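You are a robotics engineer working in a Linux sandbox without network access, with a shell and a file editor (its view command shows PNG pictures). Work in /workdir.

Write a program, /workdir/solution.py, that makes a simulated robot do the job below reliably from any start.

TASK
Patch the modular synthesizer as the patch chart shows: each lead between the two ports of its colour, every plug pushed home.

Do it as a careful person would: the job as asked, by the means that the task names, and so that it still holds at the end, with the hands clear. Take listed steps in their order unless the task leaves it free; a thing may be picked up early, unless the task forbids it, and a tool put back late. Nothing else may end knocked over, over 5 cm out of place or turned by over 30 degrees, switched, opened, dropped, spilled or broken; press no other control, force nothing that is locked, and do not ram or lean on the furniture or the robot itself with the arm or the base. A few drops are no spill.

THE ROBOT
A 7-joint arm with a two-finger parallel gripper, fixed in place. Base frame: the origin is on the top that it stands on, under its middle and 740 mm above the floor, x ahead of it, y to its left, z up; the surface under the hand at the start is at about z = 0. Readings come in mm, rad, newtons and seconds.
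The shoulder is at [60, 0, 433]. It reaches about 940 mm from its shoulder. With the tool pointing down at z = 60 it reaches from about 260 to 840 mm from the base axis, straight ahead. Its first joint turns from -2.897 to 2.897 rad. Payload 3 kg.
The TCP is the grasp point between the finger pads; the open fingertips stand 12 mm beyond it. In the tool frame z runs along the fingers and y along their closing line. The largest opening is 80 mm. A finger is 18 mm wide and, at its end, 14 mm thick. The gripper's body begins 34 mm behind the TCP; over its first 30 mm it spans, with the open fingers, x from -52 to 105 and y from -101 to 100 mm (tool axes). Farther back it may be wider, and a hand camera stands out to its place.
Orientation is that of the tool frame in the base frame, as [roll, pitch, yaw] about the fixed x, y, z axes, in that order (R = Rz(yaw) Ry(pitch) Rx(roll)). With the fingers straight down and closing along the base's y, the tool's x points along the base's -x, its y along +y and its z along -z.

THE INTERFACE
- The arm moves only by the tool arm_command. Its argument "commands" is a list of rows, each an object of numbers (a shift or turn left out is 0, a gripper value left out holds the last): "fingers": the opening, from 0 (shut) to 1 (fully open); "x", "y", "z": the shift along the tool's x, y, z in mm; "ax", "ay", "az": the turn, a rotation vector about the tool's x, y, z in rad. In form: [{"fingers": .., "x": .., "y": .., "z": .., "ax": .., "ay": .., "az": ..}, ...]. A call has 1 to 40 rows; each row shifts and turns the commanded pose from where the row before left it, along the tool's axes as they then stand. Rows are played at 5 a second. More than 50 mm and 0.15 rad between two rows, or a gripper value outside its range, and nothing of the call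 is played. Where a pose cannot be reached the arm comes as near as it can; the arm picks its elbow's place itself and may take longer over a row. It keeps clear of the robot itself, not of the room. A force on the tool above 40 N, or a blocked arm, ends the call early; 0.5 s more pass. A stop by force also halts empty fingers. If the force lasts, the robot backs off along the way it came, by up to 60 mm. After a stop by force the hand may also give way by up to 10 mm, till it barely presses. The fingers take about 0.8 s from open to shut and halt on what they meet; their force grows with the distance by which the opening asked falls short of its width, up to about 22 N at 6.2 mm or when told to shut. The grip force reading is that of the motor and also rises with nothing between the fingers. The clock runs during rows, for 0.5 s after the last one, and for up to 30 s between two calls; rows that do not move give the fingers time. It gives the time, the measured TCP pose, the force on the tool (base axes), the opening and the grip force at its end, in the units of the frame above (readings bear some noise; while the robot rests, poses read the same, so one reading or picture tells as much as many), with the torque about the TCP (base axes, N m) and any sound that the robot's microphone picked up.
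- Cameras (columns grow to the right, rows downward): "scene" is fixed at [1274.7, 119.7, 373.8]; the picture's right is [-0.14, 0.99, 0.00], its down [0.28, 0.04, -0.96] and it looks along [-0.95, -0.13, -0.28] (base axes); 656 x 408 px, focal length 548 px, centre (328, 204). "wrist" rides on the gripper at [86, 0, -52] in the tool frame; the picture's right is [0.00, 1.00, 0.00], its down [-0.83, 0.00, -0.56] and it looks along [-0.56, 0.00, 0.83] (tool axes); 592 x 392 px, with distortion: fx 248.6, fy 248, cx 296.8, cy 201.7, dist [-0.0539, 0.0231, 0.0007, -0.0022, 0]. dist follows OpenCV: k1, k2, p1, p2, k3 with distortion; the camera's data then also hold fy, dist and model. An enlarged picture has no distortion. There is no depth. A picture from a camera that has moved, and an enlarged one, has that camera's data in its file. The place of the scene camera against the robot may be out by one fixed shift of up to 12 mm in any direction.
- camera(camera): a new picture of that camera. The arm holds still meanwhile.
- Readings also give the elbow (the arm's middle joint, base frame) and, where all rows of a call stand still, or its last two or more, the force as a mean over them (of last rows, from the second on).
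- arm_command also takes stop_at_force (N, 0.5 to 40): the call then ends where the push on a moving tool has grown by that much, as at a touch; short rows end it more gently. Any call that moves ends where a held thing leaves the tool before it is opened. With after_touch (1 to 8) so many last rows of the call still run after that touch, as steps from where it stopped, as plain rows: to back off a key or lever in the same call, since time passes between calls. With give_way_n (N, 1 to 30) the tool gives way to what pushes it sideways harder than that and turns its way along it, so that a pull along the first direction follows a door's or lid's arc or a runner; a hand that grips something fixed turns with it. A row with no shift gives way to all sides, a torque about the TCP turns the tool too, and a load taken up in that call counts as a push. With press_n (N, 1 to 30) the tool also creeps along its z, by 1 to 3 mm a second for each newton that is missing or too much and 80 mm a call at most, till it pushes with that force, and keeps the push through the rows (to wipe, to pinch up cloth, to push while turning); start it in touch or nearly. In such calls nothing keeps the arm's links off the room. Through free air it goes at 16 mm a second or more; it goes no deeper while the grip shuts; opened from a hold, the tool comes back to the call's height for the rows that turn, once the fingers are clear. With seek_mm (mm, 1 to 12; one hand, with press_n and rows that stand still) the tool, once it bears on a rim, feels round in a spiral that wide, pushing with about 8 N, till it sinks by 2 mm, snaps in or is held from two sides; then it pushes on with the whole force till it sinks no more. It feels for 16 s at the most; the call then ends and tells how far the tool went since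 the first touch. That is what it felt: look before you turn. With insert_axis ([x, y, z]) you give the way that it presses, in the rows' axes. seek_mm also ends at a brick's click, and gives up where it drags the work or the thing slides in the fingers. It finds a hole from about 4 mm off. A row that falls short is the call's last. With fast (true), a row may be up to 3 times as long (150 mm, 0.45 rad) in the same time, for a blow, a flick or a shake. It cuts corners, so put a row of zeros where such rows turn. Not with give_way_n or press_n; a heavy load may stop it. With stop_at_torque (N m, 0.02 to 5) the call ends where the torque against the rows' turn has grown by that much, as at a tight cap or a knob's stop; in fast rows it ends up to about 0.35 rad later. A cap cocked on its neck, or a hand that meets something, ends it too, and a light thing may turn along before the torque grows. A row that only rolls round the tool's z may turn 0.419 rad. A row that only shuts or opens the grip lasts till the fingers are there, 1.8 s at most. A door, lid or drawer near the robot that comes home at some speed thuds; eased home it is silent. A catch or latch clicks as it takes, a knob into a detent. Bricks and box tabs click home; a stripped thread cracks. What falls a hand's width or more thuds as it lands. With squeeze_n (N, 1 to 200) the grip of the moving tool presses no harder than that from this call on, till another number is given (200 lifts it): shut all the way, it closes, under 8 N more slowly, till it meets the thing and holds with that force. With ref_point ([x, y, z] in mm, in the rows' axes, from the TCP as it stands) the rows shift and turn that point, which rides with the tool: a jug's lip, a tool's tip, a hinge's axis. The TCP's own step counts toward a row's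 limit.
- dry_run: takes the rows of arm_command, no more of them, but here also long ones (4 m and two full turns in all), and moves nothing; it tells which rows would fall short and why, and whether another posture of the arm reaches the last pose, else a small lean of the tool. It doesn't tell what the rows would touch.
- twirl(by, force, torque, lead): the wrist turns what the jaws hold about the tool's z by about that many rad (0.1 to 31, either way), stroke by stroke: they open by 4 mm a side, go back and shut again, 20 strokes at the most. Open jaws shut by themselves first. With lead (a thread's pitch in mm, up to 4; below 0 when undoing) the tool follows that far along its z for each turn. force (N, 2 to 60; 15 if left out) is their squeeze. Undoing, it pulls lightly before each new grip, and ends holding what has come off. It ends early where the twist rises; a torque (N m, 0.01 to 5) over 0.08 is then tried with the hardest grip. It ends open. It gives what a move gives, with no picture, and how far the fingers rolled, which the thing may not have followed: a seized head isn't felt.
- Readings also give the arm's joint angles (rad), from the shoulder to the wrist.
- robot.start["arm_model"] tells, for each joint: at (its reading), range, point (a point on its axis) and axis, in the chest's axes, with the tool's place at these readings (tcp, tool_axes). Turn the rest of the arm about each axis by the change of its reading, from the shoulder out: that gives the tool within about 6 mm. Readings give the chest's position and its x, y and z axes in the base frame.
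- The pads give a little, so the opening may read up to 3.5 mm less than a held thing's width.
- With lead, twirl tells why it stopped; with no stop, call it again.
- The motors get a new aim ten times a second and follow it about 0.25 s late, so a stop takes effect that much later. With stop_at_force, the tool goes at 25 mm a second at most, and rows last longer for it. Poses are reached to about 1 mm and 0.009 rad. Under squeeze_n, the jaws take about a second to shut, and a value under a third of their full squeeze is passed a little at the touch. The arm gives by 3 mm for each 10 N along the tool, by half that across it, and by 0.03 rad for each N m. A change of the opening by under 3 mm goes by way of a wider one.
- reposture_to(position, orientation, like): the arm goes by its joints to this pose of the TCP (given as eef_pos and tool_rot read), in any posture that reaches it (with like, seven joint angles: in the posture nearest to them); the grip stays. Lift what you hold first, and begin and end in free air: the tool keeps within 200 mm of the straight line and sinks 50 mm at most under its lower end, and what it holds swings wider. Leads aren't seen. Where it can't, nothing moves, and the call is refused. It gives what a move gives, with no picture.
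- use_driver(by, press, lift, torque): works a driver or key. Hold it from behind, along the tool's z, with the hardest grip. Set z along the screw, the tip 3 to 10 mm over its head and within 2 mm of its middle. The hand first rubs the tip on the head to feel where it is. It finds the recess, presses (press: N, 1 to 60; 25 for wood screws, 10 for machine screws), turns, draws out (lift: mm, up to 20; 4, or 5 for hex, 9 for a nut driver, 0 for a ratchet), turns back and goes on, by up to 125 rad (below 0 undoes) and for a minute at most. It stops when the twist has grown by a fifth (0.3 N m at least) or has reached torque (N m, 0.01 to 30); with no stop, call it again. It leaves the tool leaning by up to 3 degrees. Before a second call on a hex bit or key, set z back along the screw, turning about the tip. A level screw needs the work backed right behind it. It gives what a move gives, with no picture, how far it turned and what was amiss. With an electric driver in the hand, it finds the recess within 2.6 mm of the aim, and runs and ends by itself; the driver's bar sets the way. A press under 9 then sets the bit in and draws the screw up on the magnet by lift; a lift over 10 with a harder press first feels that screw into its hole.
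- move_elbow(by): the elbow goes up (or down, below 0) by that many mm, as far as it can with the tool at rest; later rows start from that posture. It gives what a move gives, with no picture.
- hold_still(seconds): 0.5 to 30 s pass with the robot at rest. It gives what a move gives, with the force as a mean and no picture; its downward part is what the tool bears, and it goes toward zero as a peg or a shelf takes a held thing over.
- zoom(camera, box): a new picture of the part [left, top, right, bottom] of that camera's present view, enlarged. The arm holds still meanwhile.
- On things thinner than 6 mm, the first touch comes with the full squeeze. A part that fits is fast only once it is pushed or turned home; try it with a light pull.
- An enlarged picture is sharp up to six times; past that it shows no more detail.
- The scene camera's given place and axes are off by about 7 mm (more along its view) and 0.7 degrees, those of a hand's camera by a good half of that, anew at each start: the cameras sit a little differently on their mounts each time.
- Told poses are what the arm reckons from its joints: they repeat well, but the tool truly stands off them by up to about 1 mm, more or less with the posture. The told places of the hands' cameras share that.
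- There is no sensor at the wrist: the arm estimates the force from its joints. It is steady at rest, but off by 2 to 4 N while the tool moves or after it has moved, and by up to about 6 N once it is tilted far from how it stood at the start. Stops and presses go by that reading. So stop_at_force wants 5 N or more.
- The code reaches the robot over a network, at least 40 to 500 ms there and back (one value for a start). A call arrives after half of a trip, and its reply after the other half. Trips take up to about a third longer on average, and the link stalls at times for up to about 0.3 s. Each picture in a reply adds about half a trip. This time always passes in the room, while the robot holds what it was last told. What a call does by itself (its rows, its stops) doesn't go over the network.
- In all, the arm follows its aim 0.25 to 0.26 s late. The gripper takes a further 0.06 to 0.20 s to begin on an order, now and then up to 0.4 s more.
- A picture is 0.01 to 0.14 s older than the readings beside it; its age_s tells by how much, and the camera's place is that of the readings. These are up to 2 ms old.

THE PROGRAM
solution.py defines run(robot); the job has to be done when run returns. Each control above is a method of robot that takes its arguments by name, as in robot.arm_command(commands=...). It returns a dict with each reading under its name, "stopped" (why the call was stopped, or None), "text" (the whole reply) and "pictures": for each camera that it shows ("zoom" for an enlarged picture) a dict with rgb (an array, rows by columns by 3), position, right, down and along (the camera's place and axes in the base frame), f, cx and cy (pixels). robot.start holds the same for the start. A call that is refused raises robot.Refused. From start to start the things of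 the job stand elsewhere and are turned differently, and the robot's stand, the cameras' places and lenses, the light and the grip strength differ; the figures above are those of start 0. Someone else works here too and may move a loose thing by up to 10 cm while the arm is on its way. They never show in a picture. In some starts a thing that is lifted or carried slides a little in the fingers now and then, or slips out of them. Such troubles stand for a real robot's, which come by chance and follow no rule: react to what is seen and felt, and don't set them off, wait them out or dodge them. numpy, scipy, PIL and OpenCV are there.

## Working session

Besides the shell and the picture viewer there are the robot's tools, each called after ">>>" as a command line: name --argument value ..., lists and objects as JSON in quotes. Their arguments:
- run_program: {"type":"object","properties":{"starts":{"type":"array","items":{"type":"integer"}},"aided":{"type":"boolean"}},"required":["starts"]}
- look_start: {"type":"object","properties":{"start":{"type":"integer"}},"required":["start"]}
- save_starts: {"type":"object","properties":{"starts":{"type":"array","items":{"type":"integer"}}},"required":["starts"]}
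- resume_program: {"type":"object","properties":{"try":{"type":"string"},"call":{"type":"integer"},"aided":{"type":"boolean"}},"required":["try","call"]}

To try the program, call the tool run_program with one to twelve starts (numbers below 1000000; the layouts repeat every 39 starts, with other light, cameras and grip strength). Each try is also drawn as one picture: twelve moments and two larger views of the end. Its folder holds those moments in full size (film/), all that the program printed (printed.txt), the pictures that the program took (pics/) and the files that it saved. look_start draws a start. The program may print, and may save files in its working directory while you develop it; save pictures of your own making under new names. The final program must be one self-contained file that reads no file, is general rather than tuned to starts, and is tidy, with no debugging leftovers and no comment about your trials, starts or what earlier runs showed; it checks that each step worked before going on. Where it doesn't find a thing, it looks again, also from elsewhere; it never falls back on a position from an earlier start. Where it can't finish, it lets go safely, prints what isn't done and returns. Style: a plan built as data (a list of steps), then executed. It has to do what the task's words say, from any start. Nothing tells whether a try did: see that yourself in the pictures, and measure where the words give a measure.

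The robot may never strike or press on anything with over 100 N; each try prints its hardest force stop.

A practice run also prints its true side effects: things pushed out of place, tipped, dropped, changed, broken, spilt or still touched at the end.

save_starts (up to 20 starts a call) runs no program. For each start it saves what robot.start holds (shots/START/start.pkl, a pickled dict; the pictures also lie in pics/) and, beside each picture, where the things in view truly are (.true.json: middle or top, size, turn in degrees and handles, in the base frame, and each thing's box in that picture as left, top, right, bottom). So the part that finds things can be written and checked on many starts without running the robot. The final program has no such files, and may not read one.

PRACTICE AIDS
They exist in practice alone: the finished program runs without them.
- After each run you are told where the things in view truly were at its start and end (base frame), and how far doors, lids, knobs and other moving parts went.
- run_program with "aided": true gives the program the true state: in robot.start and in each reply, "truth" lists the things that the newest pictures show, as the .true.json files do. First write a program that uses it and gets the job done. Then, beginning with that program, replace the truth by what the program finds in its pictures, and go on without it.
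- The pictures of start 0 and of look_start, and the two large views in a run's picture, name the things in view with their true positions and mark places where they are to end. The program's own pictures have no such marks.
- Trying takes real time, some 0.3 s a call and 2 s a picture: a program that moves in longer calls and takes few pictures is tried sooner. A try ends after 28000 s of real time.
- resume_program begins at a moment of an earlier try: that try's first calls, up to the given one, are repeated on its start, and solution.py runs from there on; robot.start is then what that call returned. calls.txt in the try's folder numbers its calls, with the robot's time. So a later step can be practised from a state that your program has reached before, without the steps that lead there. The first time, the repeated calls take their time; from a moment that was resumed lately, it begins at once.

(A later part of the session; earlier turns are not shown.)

>>> run_program --starts '[6,13,10,0]'

```text
start 6: the program ran to its end; ended at 226 s after 160 calls; force stops 0; side effects: none; picture: runs/016_start6/film.png
truly, at the start (base frame, mm): red patch lead middle [450.0, 164.0, 14.0]; red plug middle [471.0, 82.0, 17.0], turned 179.0 degrees; red plug middle [427.0, 83.0, 17.0], turned 179.0 degrees; yellow patch lead middle [714.0, 158.0, 14.0]; yellow plug middle [734.0, 77.0, 17.0], turned 179.0 degrees; yellow plug middle [691.0, 78.0, 17.0], turned 179.0 degrees; green patch lead middle [363.0, 165.0, 14.0]; green plug middle [383.0, 84.0, 17.0], turned 179.0 degrees; green plug middle [339.0, 85.0, 17.0], turned 179.0 degrees; blue patch lead middle [626.0, 160.0, 14.0]; blue plug middle [647.0, 79.0, 17.0], turned 179.0 degrees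; blue plug middle [603.0, 80.0, 17.0], turned 179.0 degrees; orange patch lead middle [274.0, 166.0, 14.0]; orange plug middle [295.0, 86.0, 17.0], turned 179.0 degrees; orange plug middle [251.0, 86.0, 17.0], turned 179.0 degrees; purple patch lead middle [538.0, 161.0, 14.0]
truly, at the end (base frame, mm): red patch lead middle [450.0, 164.0, 14.0]; red plug middle [471.0, 82.0, 17.0], turned 179.0 degrees; red plug middle [427.0, 83.0, 17.0], turned 179.0 degrees; yellow patch lead middle [714.0, 158.0, 14.0]; yellow plug middle [734.0, 77.0, 17.0], turned 179.0 degrees; yellow plug middle [691.0, 78.0, 17.0], turned 179.0 degrees; green patch lead middle [363.0, 165.0, 14.0]; green plug middle [383.0, 84.0, 17.0], turned 179.0 degrees; green plug middle [339.0, 84.0, 17.0], turned 179.0 degrees; blue patch lead middle [626.0, 160.0, 14.0]; blue plug middle [647.0, 79.0, 17.0], turned 179.0 degrees; blue plug middle [603.0, 80.0, 17.0], turned 179.0 degrees; orange patch lead middle [353.0, 2.0, 69.0]; orange plug middle [408.0, -21.0, 68.0], turned -131.0 degrees; orange plug middle [369.0, 93.0, 24.0], turned 147.0 degrees; purple patch lead middle [324.0, 23.0, 123.0]
not done: Step(action='plug_in', arguments=('purple', Port(column=3, row=1)))

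start 13: the program ran to its end; ended at 854 s after 431 calls; force stops 0; side effects: none; picture: runs/016_start13/film.png
truly, at the start (base frame, mm): red patch lead middle [211.0, 433.0, 14.0]; red plug middle [285.0, 393.0, 17.0], turned -134.0 degrees; red plug middle [254.0, 361.0, 17.0], turned -134.0 degrees; yellow patch lead middle [395.0, 623.0, 14.0]; yellow plug middle [468.0, 583.0, 17.0], turned -134.0 degrees; yellow plug middle [437.0, 551.0, 17.0], turned -134.0 degrees; green patch lead middle [150.0, 370.0, 14.0]; green plug middle [223.0, 329.0, 17.0], turned -134.0 degrees; green plug middle [193.0, 298.0, 17.0], turned -134.0 degrees; blue patch lead middle [334.0, 560.0, 14.0]; blue plug middle [407.0, 519.0, 17.0], turned -134.0 degrees; blue plug middle [376.0, 488.0, 17.0], turned -134.0 degrees; orange patch lead middle [89.0, 306.0, 14.0]; orange plug middle [162.0, 266.0, 17.0], turned -134.0 degrees; orange plug middle [132.0, 234.0, 17.0], turned -134.0 degrees; purple patch lead middle [272.0, 496.0, 14.0]
truly, at the end (base frame, mm): red patch lead middle [376.0, 427.0, 75.0]; red plug middle [443.0, 462.0, 68.0], turned -1.0 degrees; red plug middle [333.0, 473.0, 17.0], turned -163.0 degrees; yellow patch lead middle [379.0, 359.0, 141.0]; yellow plug middle [329.0, 343.0, 68.0], turned 12.0 degrees; yellow plug middle [432.0, 396.0, 68.0], turned -93.0 degrees; green patch lead middle [396.0, 433.0, 94.0]; green plug middle [470.0, 435.0, 68.0], turned -116.0 degrees; green plug middle [367.0, 382.0, 69.0], turned -48.0 degrees; blue patch lead middle [348.0, 314.0, 141.0]; blue plug middle [290.0, 303.0, 68.0], turned 26.0 degrees; blue plug middle [394.0, 356.0, 68.0], turned 1.0 degrees; orange patch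 lead middle [312.0, 298.0, 102.0]; orange plug middle [318.0, 277.0, 68.0], turned -175.0 degrees; orange plug middle [252.0, 264.0, 68.0], turned 39.0 degrees; purple patch lead middle [326.0, 276.0, 142.0]
not done: Step(action='plug_in', arguments=('red', Port(column=0, row=0)))

start 10: the program ran to its end; ended at 324 s after 156 calls; force stops 0; side effects: none; picture: runs/016_start10/film.png
truly, at the start (base frame, mm): red patch lead middle [544.0, -55.0, 14.0]; red plug middle [522.0, 26.0, 17.0], turned 0.0 degrees; red plug middle [566.0, 26.0, 17.0], turned 0.0 degrees; yellow patch lead middle [280.0, -54.0, 14.0]; yellow plug middle [258.0, 26.0, 17.0], turned 0.0 degrees; yellow plug middle [302.0, 26.0, 17.0], turned 0.0 degrees; green patch lead middle [632.0, -55.0, 14.0]; green plug middle [610.0, 26.0, 17.0], turned 0.0 degrees; green plug middle [654.0, 26.0, 17.0], turned 0.0 degrees; blue patch lead middle [368.0, -55.0, 14.0]; blue plug middle [346.0, 26.0, 17.0], turned 0.0 degrees; blue plug middle [390.0, 26.0, 17.0], turned 0.0 degrees; orange patch lead middle [720.0, -55.0, 14.0]; orange plug middle [698.0, 26.0, 17.0], turned 0.0 degrees; orange plug middle [742.0, 25.0, 17.0], turned 0.0 degrees; purple patch lead middle [456.0, -55.0, 14.0]
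truly, at the end (base frame, mm): red patch lead middle [544.0, -55.0, 14.0]; red plug middle [523.0, 27.0, 17.0], turned 0.0 degrees; red plug middle [567.0, 26.0, 17.0], turned 0.0 degrees; yellow patch lead middle [280.0, -54.0, 14.0]; yellow plug middle [258.0, 26.0, 17.0], turned 0.0 degrees; yellow plug middle [303.0, 26.0, 16.0], turned 0.0 degrees; green patch lead middle [632.0, -55.0, 14.0]; green plug middle [610.0, 26.0, 17.0], turned 0.0 degrees; green plug middle [654.0, 26.0, 17.0], turned 0.0 degrees; blue patch lead middle [368.0, -55.0, 14.0]; blue plug middle [346.0, 26.0, 17.0], turned 0.0 degrees; blue plug middle [390.0, 26.0, 17.0], turned 0.0 degrees; orange patch lead middle [617.0, 93.0, 71.0]; orange plug middle [545.0, 46.0, 20.0], turned 109.0 degrees; orange plug middle [583.0, 130.0, 68.0], turned 44.0 degrees; purple patch lead middle [427.0, -101.0, 21.0]
not done: Step(action='plug_in', arguments=('purple', Port(column=5, row=1)))

start 0: the program ran to its end; ended at 41 s after 33 calls; force stops 0; side effects: none; picture: runs/016_start0/film.png
truly, at the start (base frame, mm): red patch lead middle [451.0, 52.0, 14.0]; red plug middle [473.0, -29.0, 17.0], turned 180.0 degrees; red plug middle [429.0, -29.0, 17.0], turned -180.0 degrees; yellow patch lead middle [715.0, 51.0, 14.0]; yellow plug middle [737.0, -29.0, 17.0], turned 180.0 degrees; yellow plug middle [693.0, -29.0, 17.0], turned -180.0 degrees; green patch lead middle [363.0, 52.0, 14.0]; green plug middle [385.0, -29.0, 17.0], turned 180.0 degrees; green plug middle [341.0, -29.0, 17.0], turned -180.0 degrees; blue patch lead middle [627.0, 51.0, 14.0]; blue plug middle [649.0, -29.0, 17.0], turned 180.0 degrees; blue plug middle [605.0, -29.0, 17.0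], turned -180.0 degrees; orange patch lead middle [275.0, 51.0, 14.0]; orange plug middle [297.0, -29.0, 17.0], turned 180.0 degrees; orange plug middle [253.0, -29.0, 17.0], turned -180.0 degrees; purple patch lead middle [539.0, 51.0, 14.0]
truly, at the end (base frame, mm): red patch lead middle [451.0, 52.0, 14.0]; red plug middle [473.0, -29.0, 17.0], turned 180.0 degrees; red plug middle [429.0, -29.0, 17.0], turned -180.0 degrees; yellow patch lead middle [715.0, 51.0, 14.0]; yellow plug middle [737.0, -29.0, 17.0], turned 180.0 degrees; yellow plug middle [693.0, -29.0, 17.0], turned -180.0 degrees; green patch lead middle [363.0, 52.0, 14.0]; green plug middle [385.0, -29.0, 17.0], turned 180.0 degrees; green plug middle [341.0, -29.0, 17.0], turned -180.0 degrees; blue patch lead middle [627.0, 51.0, 14.0]; blue plug middle [649.0, -29.0, 17.0], turned 180.0 degrees; blue plug middle [605.0, -29.0, 17.0], turned -180.0 degrees; orange patch lead middle [275.0, 51.0, 14.0]; orange plug middle [297.0, -29.0, 17.0], turned 180.0 degrees; orange plug middle [253.0, -29.0, 17.0], turned -180.0 degrees; purple patch lead middle [539.0, 51.0, 14.0]
not done: survey
```

```bash
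cd /workdir && cat > dev/log.sh <<'E'
#!/bin/bash
grep -v '  cand\|  move\|^read\|^adjust\|^match\|  prepare\|^chart\|  reposture\|^\(red\|orange\|yellow\|green\|blue\|purple\) \[' /workdir/runs/$1/log.txt | sed 's/stopped in row 3: it sank and bears again, or is held from two sides; the commanded pose is now the measured one/SANK/; s/; the commanded pose is now the measured one//; s/the tool went since the first touch//; s/{.seek_mm.: 4.5}//' | awk '/^snap/{printf "[%s%s] ", $2, $3; next}{print}' | cut -c1-${2:-170}
E
chmod +x dev/log.sh; dev/log.sh 016_start13; echo; cat runs/016_start0/log.txt | cut -c1-200 | grep -v '  move'
```

```text
STEP survey 0.0 call 0
 [132.  50. 218. 273.  26. 269.]]
 [131.  50. 218. 273.  25. 270.]]
 [131.  50. 218. 273.  27. 271.]]
STEP plug_in orange 4B 34.5 call 23
route slant 43 lean -40 cost 7.0 grip 4.3 n 53 via [   7. -154.  167.] 34.0
pick orange [198.18 -73.73 -41.3 ] [-0.    1.    0.01] refit [-0.05  0.05 -0.06] [1. 1. 1. 1.] held [ 4.92  0.   21.94]
[1grip] grip 9.7 [ 0.16 -0.21  0.1 ]
held [ 2.77 -0.05  0.34] -0.02 0.622
press 15  SANK [': [0.3, -0.2, -5.9]', 'heard: snap']
seek [-0.06  0.88 16.33] [-0.47  0.2  -1.37] True
[2in] [3done] STEP plug_in purple 5B 96.3 call 51
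route slant 43 lean -40 cost 7.3 grip 1.9 n 128 via [ -32. -162.  167.] 69.0
pick purple [-66.   -73.96 -40.8 ] [-0.  1. -0.] refit [ 0.07 -0.05  0.13] [1. 1. 1. 1.] held [ 4.92  0.   21.94]
[4grip] grip 9.5 [-0.01  0.02  0.3 ]
held [1.74 0.08 0.6 ] 3.274 0.614
press 15  SANK [': [0.1, -0.6, -6.1]', 'heard: snap']
seek [ 0.55  0.54 15.72] [ 0.12  0.99 -1.18] True
[5in] [6done] STEP plug_in purple 3B 155.7 call 79
route slant -54 lean -170 cost 4.0 grip 2.6 n 256 via [  61. -102.   89.] 6.0
pick purple [ 146.14 -138.92  -39.02] [ 0.43 -0.72 -0.54] refit [ 0.45 -0.27  0.19] [1. 1. 1. 1.] held [-12.41   0.    16.43]
[7grip] grip 9.7 [-0.38 -0.17  0.37]
held [-0.1  -6.42  0.34] -8.287 0.452
press 15  None [': [-3.2, 2.3, -0.1]']
seek [-0.5   0.68 16.31] [ 0.78 -3.35 11.91] False
held [-0.1  -0.9   0.26] -0.552 0.463
press 15  SANK [': [-0.7, 0.8, -9.0]', 'heard: snap']
seek [ 0.06 -0.09 16.37] [ 0.21 -0.62 -0.29] True
[8in] [9done] STEP plug_in orange 5F 256.4 call 125
route slant -62 lean 170 cost 5.4 grip 3.4 n 115 via [-39. -61.  88.] 28.0
pick orange [ 79.83 -90.76 -38.66] [ 0.62 -0.6  -0.51] refit [ 0.07  0.14 -0.06] [1. 1. 1. 1.] held [-13.47   0.    16.02]
[10grip] grip 9.5 [-0.21 -0.15  0.36]
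held [-0.2   0.72  0.48] -0.164 0.603
press 15  SANK [': [-0.3, 0.2, -6.1]', 'heard: snap']
seek [ 0.04 -0.19 15.84] [-0.03  0.54 -0.17] True
[11in] [12done] STEP plug_in blue 2B 304.6 call 150
route slant 43 lean 140 cost 6.6 grip 2.1 n 92 via [  67. -241.  167.] 0.0
pick blue [-109.99  -74.08  -40.96] [-0.    1.    0.01] refit [-0.04 -0.03 -0.05] [1. 1. 1. 1.] held [ 4.92  0.   21.94]
[13grip] grip 9.5 [0.42 0.06 0.13]
  refused [ 1.15  0.19 -0.14  2.04  0.04  0.91 -1.38] [-0.4   0.33  1.76  2.36 -0.44  0.9  -3.15]
held [ 1.44 -1.51  0.6 ] 2.988 0.615
press 15  SANK [': [0.5, -2.1, -14.1]', 'heard: snap']
seek [-0.35  0.05 16.93] [ 1.61  2.68 -1.22] True
[14in] [15done] STEP plug_in blue 4F 362.4 call 179
route slant -62 lean -170 cost 3.0 grip 2.2 n 318 via [ -5. -67.  89.] 2.0
pick blue [  67.6 -105.5  -32.3] [ 0.18 -0.73 -0.66] refit [ 0.3  -0.17 -0.33] [1. 1. 1. 1.] held [-15.01   0.    14.57]
[16grip] grip 10.0 [-0.38 -0.25  0.51]
held [ 0.   -1.2   0.74] -2.292 0.583
press 15  SANK [': [1.2, -1.5, -13.4]', 'heard: snap']
seek [-0.3  -0.32 16.96] [-0.1   2.23 -0.1 ] True
[17in] [18done] STEP plug_in yellow 1B 413.5 call 204
route slant 43 lean 40 cost 4.8 grip 2.0 n 64 via [ -43. -169.  167.] 0.0
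pick yellow [-198.06  -74.31  -41.72] [-0.    1.   -0.02] refit [-0.02 -0.05  0.61] [0.93 1.   1.   1.  ] held [ 4.92  0.   21.94]
[19grip] grip 9.2 [-0.11 -0.68 -0.62]
held [2.15 0.38 0.72] 0.716 0.604
press 15  SANK [': [0.8, -0.2, -5.9]', 'heard: snap']
seek [ 0.57  0.57 16.2 ] [ 0.34  0.01 -1.46] True
[20in] [21done] STEP plug_in yellow 3F 466.3 call 232
route slant 48 lean 150 cost 2.8 grip 0.3 n 107 via [-76. -77.  88.] 0.0
pick yellow [-101.35 -133.53  -38.82] [-0.53 -0.68 -0.5 ] refit [-0.1   0.   -0.18] [1. 1. 1. 1.] held [10.36  0.   17.32]
[22grip] grip 10.0 [-0.94 -0.3   0.87]
held [ 1.64 -0.61  0.66] -3.151 0.514
press 15  SANK [': [0.3, -1.3, -9.5]']
seek [-0.49  0.11 16.12] [0.88 1.75 2.04] False
press 24 {} None ['heard: snap']
[23in] [24done] STEP plug_in green 0B 518.2 call 258
route slant 43 lean 20 cost 3.7 grip 2.0 n 75 via [ -23. -158.  167.] 0.0
pick green [110.03 -73.22 -40.89] [0.01 1.   0.01] refit [-0.03 -0.03 -0.05] [1. 1. 1. 1.] held [ 4.92  0.   21.94]
[25grip] grip 9.5 [-0.4   0.3  -0.24]
held [ 2.45 -0.61  0.8 ] 3.151 0.582
press 15  SANK [': [0.0, 0.2, -5.9]', 'heard: snap']
seek [-0.28  0.2  15.82] [ 0.13  0.34 -1.27] True
[26in] [27done] STEP plug_in green 2F 574.0 call 286
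route slant -62 lean -180 cost 3.7 grip 2.2 n 411 via [-37. -82.  89.] -9.0
pick green [-105.16 -138.82  -39.25] [-0.28 -0.84 -0.46] refit [-0.09 -0.13 -0.55] [1. 1. 1. 1.] held [-15.01   0.    14.57]
[28grip] grip 0.0 [0.69 0.7  1.82]
SETBACK the fingers missed the green plug's barrel
[29setback] STEP plug_in green 2F 610.1 call 305
route slant -62 lean -180 cost 3.7 grip 2.2 n 237 via [-37. -80.  89.] -8.0
pick green [-103.5  -135.64  -39.75] [-0.24 -0.88 -0.41] refit [ 0.03 -0.02 -0.25] [1. 1. 1. 1.] held [-15.01   0.    14.57]
[30grip] grip 8.4 [ 0.61 -0.07 -0.15]
held [ 0.1  -2.19  0.34] -2.128 0.518
press 15  stopped in row 3: the held thing left the tool [': [2.4, -0.1, -2.4]']
seek [ 0.39  0.34 16.85] [-1.28  1.92  7.35] False
press 24 {} None []
press 22 {} None []
held [-0.2  -1.54  0.52] -2.844 0.535
regrip 2.88 False
held [ 0.1  -0.72  0.66] 5.996 0.517
press 15  SANK [': [-3.1, 2.7, -7.9]']
seek [ 1.   -0.14 16.35] [ 1.42 -4.67 -6.72] False
press 24 {} None []
press 22 {} None []
TROUBLE the green plug slipped out of the fingers
[31setback] SETBACK the green plug slipped out of the fingers
[32setback] STEP plug_in green 2F 685.7 call 347
route slant 36 lean 120 cost 14.0 grip 3.9 n 101 via [-34. -10.  89.] -71.0
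pick green [-18.77  10.16   4.6 ] [ 0.51  0.8  -0.32] refit [-0.21  0.29  0.43] [1.   1.   1.   0.79] held [ 3.59  0.   22.18]
[33grip] grip 9.5 [-0.42  0.55  0.17]
held [ 3.27 -0.94  0.6 ] 3.867 0.456
press 15  SANK [': [0.6, 0.0, -13.1]', 'heard: snap']
seek [ 0.52 -0.42 16.19] [-0.08  0.74 -1.37] True
[34in] [35done] STEP plug_in red 0F 736.2 call 372
route slant 40 lean 140 cost 8.7 grip 2.6 n 177 via [  67. -241.  168.] 0.0
pick red [ 21.89 -74.09 -41.11] [-0.    1.   -0.02] refit [-0.02 -0.09  0.12] [1. 1. 1. 1.] held [ 4.15  0.   22.38]
[36grip] grip 9.5 [-0.48  0.63  0.39]
held [ 2.75 -1.79  0.14] 5.566 0.453
press 15  SANK [': [0.6, -1.1, -13.7]', 'heard: snap']
seek [ 0.31 -0.76 15.89] [ 0.78  1.   -1.2 ] True
[37in] SETBACK a pose is out of reach
[38setback] STEP plug_in red 0F 798.1 call 402
route slant 43 lean 140 cost 16.0 grip 3.5 n 166 via [  67. -241.  167.] 0.0
pick red [ -70.68 -118.2   -39.59] [-0.29 -0.85 -0.44] refit [-0.14  0.15 -0.01] [1. 1. 1. 1.] held [ 4.92  0.   21.94]
[39grip] grip 0.0 [-0.27  0.56  0.48]
SETBACK the fingers missed the red plug's barrel
[40setback] STEP plug_in red 0F 837.5 call 421
route none 0
SETBACK no way was found to grip the plug and bring it to its jack
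[41setback] real time 1429.518

STEP survey 0.0 call 0
  prepare inf 0.78 33.929
  reposture [-0.04 -0.79 -0.55  2.61 -0.37  1.37  0.26] [-0.02  0.01  0.01  0.    0.01 -0.01 -0.01] None [-0.28  0.21 -0.1 ]
match 0.868 [ 494. -112.   57.]
  prepare 0.001 0.763 29.048
match 0.726 [ 438. -112.   57.]
  prepare inf inf 171.5
SETBACK the way ahead is out of reach
snap 1 setback
STEP survey 13.5 call 11
  prepare 0.0 0.74 23.939
match 0.887 [ 492. -110.   57.]
  prepare 0.001 0.713 11.764
match 0.725 [ 438. -112.   57.]
  prepare inf inf 171.805
SETBACK the way ahead is out of reach
snap 2 setback
STEP survey 26.9 call 22
  prepare 0.0 0.736 22.735
match 0.884 [ 492. -110.   57.]
  prepare 0.001 0.715 13.085
match 0.727 [ 438. -112.   57.]
  prepare inf inf 172.688
SETBACK the way ahead is out of reach
snap 3 setback
real time 56.683
```

```bash
cd /workdir; wc -l src/*; ls dev runs | head -100
```

```text
  182 src/a_geometry.py
  175 src/b_panel.py
  161 src/c_plugs.py
  230 src/d_arm.py
  260 src/e_plan.py
  277 src/f_job.py
 1285 total
dev:
base.py
build.sh
cal0.pkl
col.py
e1.py
e2.py
e3.py
e4.py
e5.py
e6.py
e7.py
e8.py
e9.py
geo.py
hooks.py
k2.py
k3.py
k4.py
k5.py
k6.py
k7.py
kin.py
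lay.py
log.sh
mock.py
mont.py
offline.py
quiet.py
src_v1
src_v2
sv0.pkl
sv10.pkl
sv13.pkl
sv6.pkl
t1.py
t10.py
t2.py
t3.py
t4.py
t5.py
t6.py
t7.py
t8.py
t9.py
variants.py

runs:
002_start1
004_start0
005_start0
006_start0
007_start0
008_start0
008_start39
009_start0
010_start0
012_start0
012_start117
012_start156
012_start195
012_start234
012_start273
012_start312
012_start351
012_start39
012_start390
012_start429
012_start78
013_start10
013_start117
013_start156
013_start195
013_start39
013_start78
013_start8
014_start0
014_start10
014_start13
014_start6
015_start0
015_start10
015_start13
015_start6
016_start0
016_start10
016_start13
016_start6
```

```bash
cd /workdir; cat src/a_geometry.py src/b_panel.py
```

```text
"""Patch a modular synthesizer as its patch chart shows.

The wrist camera finds the panel, calibrates itself on the jacks and reads the chart. The plan
is then one step for each plug: find it, grip its barrel aslant, measure it in the fingers and
press it into its jack. Lengths are in mm and angles in rad unless a name says otherwise.
"""
import contextlib
import heapq
import itertools
from collections import namedtuple
from functools import partial

import cv2
import numpy as np
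from scipy.ndimage import map_coordinates
from scipy.optimize import least_squares
from scipy.spatial.transform import Rotation

UP = np.array([0.0, 0.0, 1.0])

# The chart's card, measured from the middle of the knobs in its drawing, with the stand behind it.
CARD_LOW, CARD_HIGH = np.array([-215.0, -260.0, -160.0]), np.array([215.0, 60.0, 2.0])

# The synthesizer in its own frame: x along the modules, y towards the knobs, z = 0 on the panel.
COLUMNS, COLUMN_PITCH, ROW_PITCH = 6, 55.0, 38.0
FRONT, BACK = 0, 1
KNOB_Y, KNOB_RADIUS, KNOB_HEIGHT = 64.0, 10.0, 12.0
CASE_LOW, CASE_HIGH = np.array([-179.0, -41.0, -60.0]), np.array([179.0, 83.0, 1.0])
PANEL_HEIGHT, MAT_THICKNESS = 57.0, 11.0

# A plug: metal tip, coloured barrel, tapering strain relief.
TIP_LENGTH, BARREL_LENGTH, BARREL_RADIUS, BODY_LENGTH = 14.0, 26.0, 5.45, 36.0
TIP_RADIUS, RELIEF_RADII = 1.75, (3.8, 2.75)
GRIP_SPOT = 17.0  # how far behind the barrel's front the pads hold it

# Hue range in degrees and least saturation, after white balance.
COLOURS = {"red": (-14, 11, 0.42), "orange": (13, 29, 0.55), "yellow": (39, 64, 0.48),
           "green": (95, 170, 0.25), "blue": (198, 240, 0.30), "purple": (247, 310, 0.25)}

CABLE_LENGTH = 245.0

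# The hand as boxes in the tool frame, each from its low to its high corner.
OPENING, FINGER_CORNER = 26.0, np.array([9.0, 12.0])
FINGER_BOXES = np.array([[(-9, y, -37), (9, y + 14, 12)] for y in (OPENING / 2, -OPENING / 2 - 14)])
BODY_BOXES = np.array([[(x0, -half, z0), (x1, half, z1)] for x0, x1, half, z0, z1 in (
    (-20, 20, 101, -66, -37), (-31, 31, 101, -100, -66), (-52, -29, 18, -89, -50), (31, 80, 15, -100, -80),
    (78, 102, 15, -90, -57), (100, 114, 15, -82, -66), (-42, 42, 42, -260, -100))])
# The robot's stand in the base frame: plate, pedestal with the first link, and pole.
STAND_BOXES = (((-200, -120, 66), (147, 218, 101)), ((-200, -110, 0), (135, 110, 260)), ((-175, 150, 0), (-95, 230, 1500)))
WRIST_LENGTH, HUB_HEIGHT = 207.0, 350.0

Port = namedtuple("Port", "column row")
Plug = namedtuple("Plug", "front axis")  # middle of the barrel's front face; direction of the tip
PORTS = [Port(column, row) for column in range(COLUMNS) for row in (FRONT, BACK)]


class Setback(Exception):
    """Something didn't go as meant; the step may be tried again."""


# ---------------------------------------------------------------- geometry

def unit(vector):
    return np.asarray(vector, float) / np.linalg.norm(vector)


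def turn(rotation_vector):
    return Rotation.from_rotvec(rotation_vector).as_matrix()


def turn_of(matrix):
    return Rotation.from_matrix(matrix).as_rotvec()


def azimuth(vector):
    return np.arctan2(vector[1], vector[0])


def level(angle):
    return np.array([np.cos(angle), np.sin(angle), 0.0])


def wrapped(angle, low=-np.pi):
    return (angle - low) % (2 * np.pi) + low


def axes_from(z, x):
    """Right-handed axes with this z, and x as near to the given one as can be."""
    z = unit(z)
    x = unit(x - z * np.dot(x, z))
    return np.column_stack([x, np.cross(z, x), z])


class Pose(namedtuple("Pose", "at axes")):
    """A rigid frame."""

    def __matmul__(self, other):
        return Pose(self.place(other.at), self.axes @ other.axes)

    def inverse(self):
        return Pose(-self.at @ self.axes, self.axes.T)

    def place(self, points):
        return self.at + np.asarray(points, float) @ self.axes.T

    def local(self, points):
        return (np.asarray(points, float) - self.at) @ self.axes

    def shifted(self, by):
        return Pose(self.at + by, self.axes)

    def at_height(self, z):
        return self.shifted(UP * (z - self.at[2]))

    def carry(self, plug):
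        return Plug(self.place(plug.front), self.axes @ plug.axis)


def between(start, goal, share=0.5):
    return Pose(start.at + (goal.at - start.at) * share, turn(turn_of(goal.axes @ start.axes.T) * share) @ start.axes)


def jack_spot(port):
    return np.array([(port.column - (COLUMNS - 1) / 2) * COLUMN_PITCH, (port.row - 0.5) * ROW_PITCH, 0])


def knob_spots():
    return np.array([[jack_spot(Port(column, BACK))[0], KNOB_Y, 0] for column in range(COLUMNS)])


def tip_of(plug):
    return plug.front + plug.axis * TIP_LENGTH


def middle_of(plug):
    return plug.front - plug.axis * BARREL_LENGTH / 2


class View:
    """A picture of the wrist camera with its lens model."""

    def __init__(self, picture, correction=np.zeros(6)):
        left, _, right = np.linalg.svd(np.column_stack([picture[k] for k in ("right", "down", "along")]))
        self.rgb = picture["rgb"]
        self.told = Pose(np.array(picture["position"], float), left @ right)
        self.focal = np.array([picture["f"], picture.get("fy", picture["f"])], float)
        self.centre = np.array([picture["cx"], picture["cy"]], float) - 0.5
        self.distortion = np.array(picture.get("dist", np.zeros(5)), float)
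        self.correct(correction)

    def correct(self, correction):
        """Apply the error of the camera's mount: a shift and a turn in the camera's axes."""
        self.pose = self.told @ Pose(correction[:3], turn(correction[3:]))

    def project(self, points):
        """Pixels and depths of base-frame points."""
        seen = self.pose.local(points)
        depth = np.maximum(seen[..., 2], 1.0)
        x, y = seen[..., 0] / depth, seen[..., 1] / depth
        k1, k2, p1, p2, k3 = self.distortion
        r2 = np.minimum(x * x + y * y, 3.0)
        gain = 1 + r2 * (k1 + r2 * (k2 + r2 * k3))
        bent = np.stack([x * gain + 2 * p1 * x * y + p2 * (r2 + 2 * x * x),
                         y * gain + 2 * p2 * x * y + p1 * (r2 + 2 * y * y)], -1)
        return bent * self.focal + self.centre, depth

    def shows(self, pixels):
        return ((pixels > 1) & (pixels < np.array(self.rgb.shape[1::-1]) - 2)).all(-1)

    def rays(self, pixels):
        flat = ((np.asarray(pixels, float) - self.centre) / self.focal).reshape(-1, 1, 2)
        flat = cv2.undistortPoints(flat, np.eye(3), self.distortion).reshape(-1, 2)
        rays = np.column_stack([flat, np.ones(len(flat))]) @ self.pose.axes.T
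        return rays / np.linalg.norm(rays, axis=1, keepdims=True)

    def flatten(self, plane, xs, ys):
        """The picture as it would look painted on the xy plane of that frame."""
        x, y = np.meshgrid(xs, ys)
        pixels = self.project(plane.place(np.stack([x, y, 0 * x], -1)))[0].astype(np.float32)
        return cv2.remap(self.rgb, pixels[..., 0], pixels[..., 1], cv2.INTER_CUBIC)


# ---------------------------------------------------------------- panel and chart

def disc_match(image, radius, margin, step, ring=False):
    """For each pixel, how much it looks like the middle of a dark disc."""
    half = int(round((radius + margin) / step))
    r = np.hypot(*np.mgrid[-half:half + 1, -half:half + 1]) * step
    template = np.clip((r - radius) / step + 0.5, 0, 1) + (0.5 * ((r > 2) & (r < 2.8)) if ring else 0)
    grey = image.astype(np.float32).mean(2)
    match = cv2.matchTemplate(grey, cv2.GaussianBlur(template.astype(np.float32), (0, 0), 1), cv2.TM_CCOEFF_NORMED)
    contrast = cv2.GaussianBlur(grey, (0, 0), half) - cv2.GaussianBlur(grey, (0, 0), half / 3)
    return np.where(contrast > 2, np.pad(np.nan_to_num(match), half), 0).astype(np.float32)


def match_panel(view):
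    """Score and frame of the best match of the panel's pattern of jacks and knobs."""
    step, reach = 2.0, 100
    xs = np.arange(-1000, 1000, step)
    flat = view.flatten(Pose(UP * PANEL_HEIGHT, np.eye(3)), xs, xs)
    jacks = cv2.dilate(np.maximum(disc_match(flat, 6.5, 4, step), 0), np.ones((3, 3)))
    knobs = cv2.dilate(np.maximum(disc_match(flat, KNOB_RADIUS + 1, 5, step), 0), np.ones((7, 7)))
    rows, columns = np.nonzero(cv2.blur((jacks > 0.6).astype(np.float32), (81, 81)) > 0.015)
    inside = (np.minimum(rows, columns) >= reach) & (np.maximum(rows, columns) < len(xs) - reach)
    rows, columns = rows[inside], columns[inside]
    parts = [(jacks, jack_spot(port)) for port in PORTS] + [(knobs, spot) for spot in knob_spots()]
    best = (0.0, None)
    for yaw in np.radians(np.arange(0, 360, 2)) if len(rows) else []:
        axes, score = turn(UP * yaw), 0
        for response, spot in parts:
            dx, dy, _ = np.round(axes @ spot / step).astype(int)
            score = score + response[rows + dy, columns + dx] / len(parts)
        k = np.argmax(score)
        if score[k] > best[0]:
            best = (score[k], Pose(np.array([xs[columns[k]], xs[rows[k]], PANEL_HEIGHT]), axes))
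    return best


def sight_jacks(view, panel, reach):
    """The pixel of each empty jack that shows within `reach` of where it is expected."""
    step, sightings = 0.5, {}
    span = np.arange(-reach - 9, reach + 9.1, step)
    for port in PORTS:
        plane = panel.shifted(panel.axes @ jack_spot(port))
        if not view.shows(view.project(plane.at)[0]):
            continue
        match = disc_match(view.flatten(plane, span, span), 6.5, 2, step, ring=True)
        row, column = np.unravel_index(np.argmax(match), match.shape)
        if match[row, column] > 0.78 and max(abs(span[row]), abs(span[column])) < reach:
            weight = np.maximum(match[row - 2:row + 3, column - 2:column + 3] - match[row, column] + 0.08, 0)
            x = weight.sum(0) @ span[column - 2:column + 3] / weight.sum()
            y = weight.sum(1) @ span[row - 2:row + 3] / weight.sum()
            sightings[port] = view.project(plane.place([x, y, 0]))[0]
    return sightings


def adjust_panel(views, panel, correction, reach):
    """Fit the panel's frame and the camera's mount error to the jacks in all the views."""
    sightings = [(view, sight_jacks(view, panel, reach)) for view in views]
    sightings = [(view, seen) for view, seen in sightings if len(seen) >= 3]
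    if len(sightings) < 3:
        raise Setback("too few jacks show")

    def misfit(x):
        frame = Pose(x[6:9], turn(UP * x[9]))
        errors = []
        for view, seen in sightings:
            view.correct(x[:6])
            pixels = view.project(frame.place([jack_spot(port) for port in seen]))[0]
            errors.append((pixels - list(seen.values())).ravel() / 0.3)
        return np.concatenate(errors + [x[:3] / 4, x[3:6] / 0.01])

    start = np.r_[correction, panel.at, azimuth(panel.axes[:, 0])]
    fit = least_squares(misfit, start, loss="soft_l1", x_scale=[1] * 3 + [0.005] * 3 + [1] * 3 + [0.005])
    trace("adjust", [len(s) for _, s in sightings], fit.x[:3], fit.x[3:6] * 1000, fit.x[6:], np.median(np.abs(fit.fun)))  #DEV
    if np.median(np.abs(fit.fun)) > 2:
        raise Setback("the views of the panel disagree")
    for view in views:
        view.correct(fit.x[:6])
    return Pose(fit.x[6:9], turn(UP * fit.x[9])), fit.x[:6]


def white_gains(views, panel):
    """The colour cast, from the grey of the panel."""
    pixels = np.vstack([view.flatten(panel, np.arange(-150, 150, 5), np.arange(-30, 50, 5)).reshape(-1, 3)
                        for view in views]).astype(float)
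    pixels = pixels[(pixels.min(1) > 70) & (pixels.max(1) < 245)]
    return np.median(pixels / pixels.mean(1, keepdims=True), 0)


def colour_field(rgb, colour, gains, highlight_area):
    """Each pixel's distance from the edge of that colour's patches, positive inside them."""
    hue, saturation, value = cv2.split(cv2.cvtColor((rgb / gains / 255).astype(np.float32), cv2.COLOR_RGB2HSV))
    low, high, least = COLOURS[colour]
    glare = np.clip((rgb[..., 0] - 235.0) / 15, 0, 1)  # where red is clipped, warm colours look paler and yellower
    mask = (((hue - 5 * glare - low) % 360 < high - low) & (saturation + 0.12 * glare > least) & (value > 0.1)).astype(np.uint8)
    mask = cv2.medianBlur(cv2.morphologyEx(mask, cv2.MORPH_CLOSE, np.ones((3, 3))), 3)
    _, labels, stats, _ = cv2.connectedComponentsWithStats(1 - mask, connectivity=4)
    mask[stats[labels, cv2.CC_STAT_AREA] < highlight_area] = 1
    inside, outside = (np.minimum(cv2.distanceTransform(m, cv2.DIST_L2, cv2.DIST_MASK_PRECISE), 500)
                       for m in (mask, 1 - mask))
    return np.where(mask, inside - 0.5, 0.5 - outside)


def peaks(field, least, spacing):
    """Columns and rows of the field's local maxima, highest first."""
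    rows, columns = np.nonzero((field >= least) & (field == cv2.dilate(field, np.ones((3, 3)))))
    found = []
    for k in np.argsort(-field[rows, columns])[:3000]:
        if all(np.hypot(columns[k] - x, rows[k] - y) > spacing for x, y in found):
            found.append((columns[k], rows[k]))
            if len(found) == 80:
                break
    return np.array(found, int).reshape(-1, 2)


def find_chart(views, panel):
    """The frame of the card behind the synthesizer: x along it, y up it, z out of its face."""
    sift, points = cv2.SIFT_create(contrastThreshold=0.02), []
    features = [sift.detectAndCompute(cv2.cvtColor(view.rgb, cv2.COLOR_RGB2GRAY), None) for view in views]
    for i, j in itertools.combinations(range(len(views)), 2):
        pairs = [m for m, n in cv2.BFMatcher().knnMatch(features[i][1], features[j][1], k=2)
                 if m.distance < 0.8 * n.distance]
        if not pairs:
            continue
        a = views[i].rays([features[i][0][m.queryIdx].pt for m in pairs])
        b = views[j].rays([features[j][0][m.trainIdx].pt for m in pairs])
        base, normal = views[j].pose.at - views[i].pose.at, np.cross(a, b)
        size = np.maximum(np.linalg.norm(normal, axis=1), 1e-6)
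        reach = (np.cross(base, b) * normal).sum(1) / size ** 2
        meet = (np.abs(normal @ base) / size < 3) & (reach > 100) & (reach < 800)
        points += list(views[i].pose.at + a[meet] * reach[meet, None])
    points = np.array([p for p in points if 20 < p[2] < 400 and panel.local(p)[1] > CASE_HIGH[1] + 10])
    if len(points) < 20:
        raise Setback("no chart shows behind the synthesizer")
    best, random = np.zeros(len(points), bool), np.random.default_rng(0)
    for _ in range(400):
        p, q, r = points[random.choice(len(points), 3, replace=False)]
        normal = np.cross(q - p, r - p)
        on_plane = np.abs((points - p) @ normal) < 3 * np.linalg.norm(normal)
        best = on_plane if on_plane.sum() > best.sum() else best
    if best.sum() < 15:
        raise Setback("the chart's face wasn't found")
    middle = points[best].mean(0)
    normal = np.linalg.svd(points[best] - middle, full_matrices=False)[2][2]
    normal *= np.sign(normal @ (views[0].pose.at - middle))
    trace("chart", len(points), best.sum(), panel.local(middle), normal @ panel.axes)  #DEV
    return Pose(middle, axes_from(normal, np.cross(UP, normal)))


def read_chart(view, chart, gains):
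    """The two ports of each colour, and the card's frame moved to the middle of the drawing's row of knobs."""
    xs, ys = np.arange(-320, 320), np.arange(-200, 220)
    flat = view.flatten(chart, xs, ys)
    dark = disc_match(flat, 10.5, 5, 1)
    knobs = peaks(np.where(np.ptp(flat, axis=2) < 45, dark, 0).astype(np.float32), 0.7, 20)
    lines = [knobs[np.abs(knobs[:, 1] - y) < 8] for y in knobs[:, 1]]
    lines = [line[np.argsort(line[:, 0])] for line in lines if len(line) == COLUMNS]
    lines = [line for line in lines if np.ptp(np.diff(line[:, 0])) < 8]
    if not lines:
        raise Setback("the chart's row of knobs doesn't show")
    knob_x, knob_y = lines[0][:, 0], int(lines[0][:, 1].mean())
    hue, saturation, _ = cv2.split(cv2.cvtColor((cv2.blur(flat, (5, 5)) / gains / 255).astype(np.float32), cv2.COLOR_RGB2HSV))
    # The two rows of ports are the first heights below the knobs at which every column is coloured.
    coloured = cv2.erode(saturation, np.ones((7, 7)))[:knob_y, knob_x].min(1)
    rows = sorted(y for _, y in peaks(coloured[:, None], max(0.17, 0.6 * coloured.max()), 20))[-2:]
    middles = np.array([(low + high) / 2 for low, high, _ in COLOURS.values()])
    patch = {colour: () for colour in COLOURS}
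    for port in PORTS if len(rows) == 2 else []:
        misses = np.abs(wrapped(np.radians(hue[rows[port.row], knob_x[port.column]] - middles)))
        patch[list(COLOURS)[np.argmin(misses)]] += (port,)
    trace("read", knob_y - np.array(rows), coloured[rows], hue[rows][:, knob_x].round())  #DEV
    if any(len(ports) != 2 for ports in patch.values()):
        raise Setback("the chart couldn't be read")
    return patch, chart.shifted(chart.axes @ [xs[0] + knob_x.mean(), ys[knob_y], 0])
```

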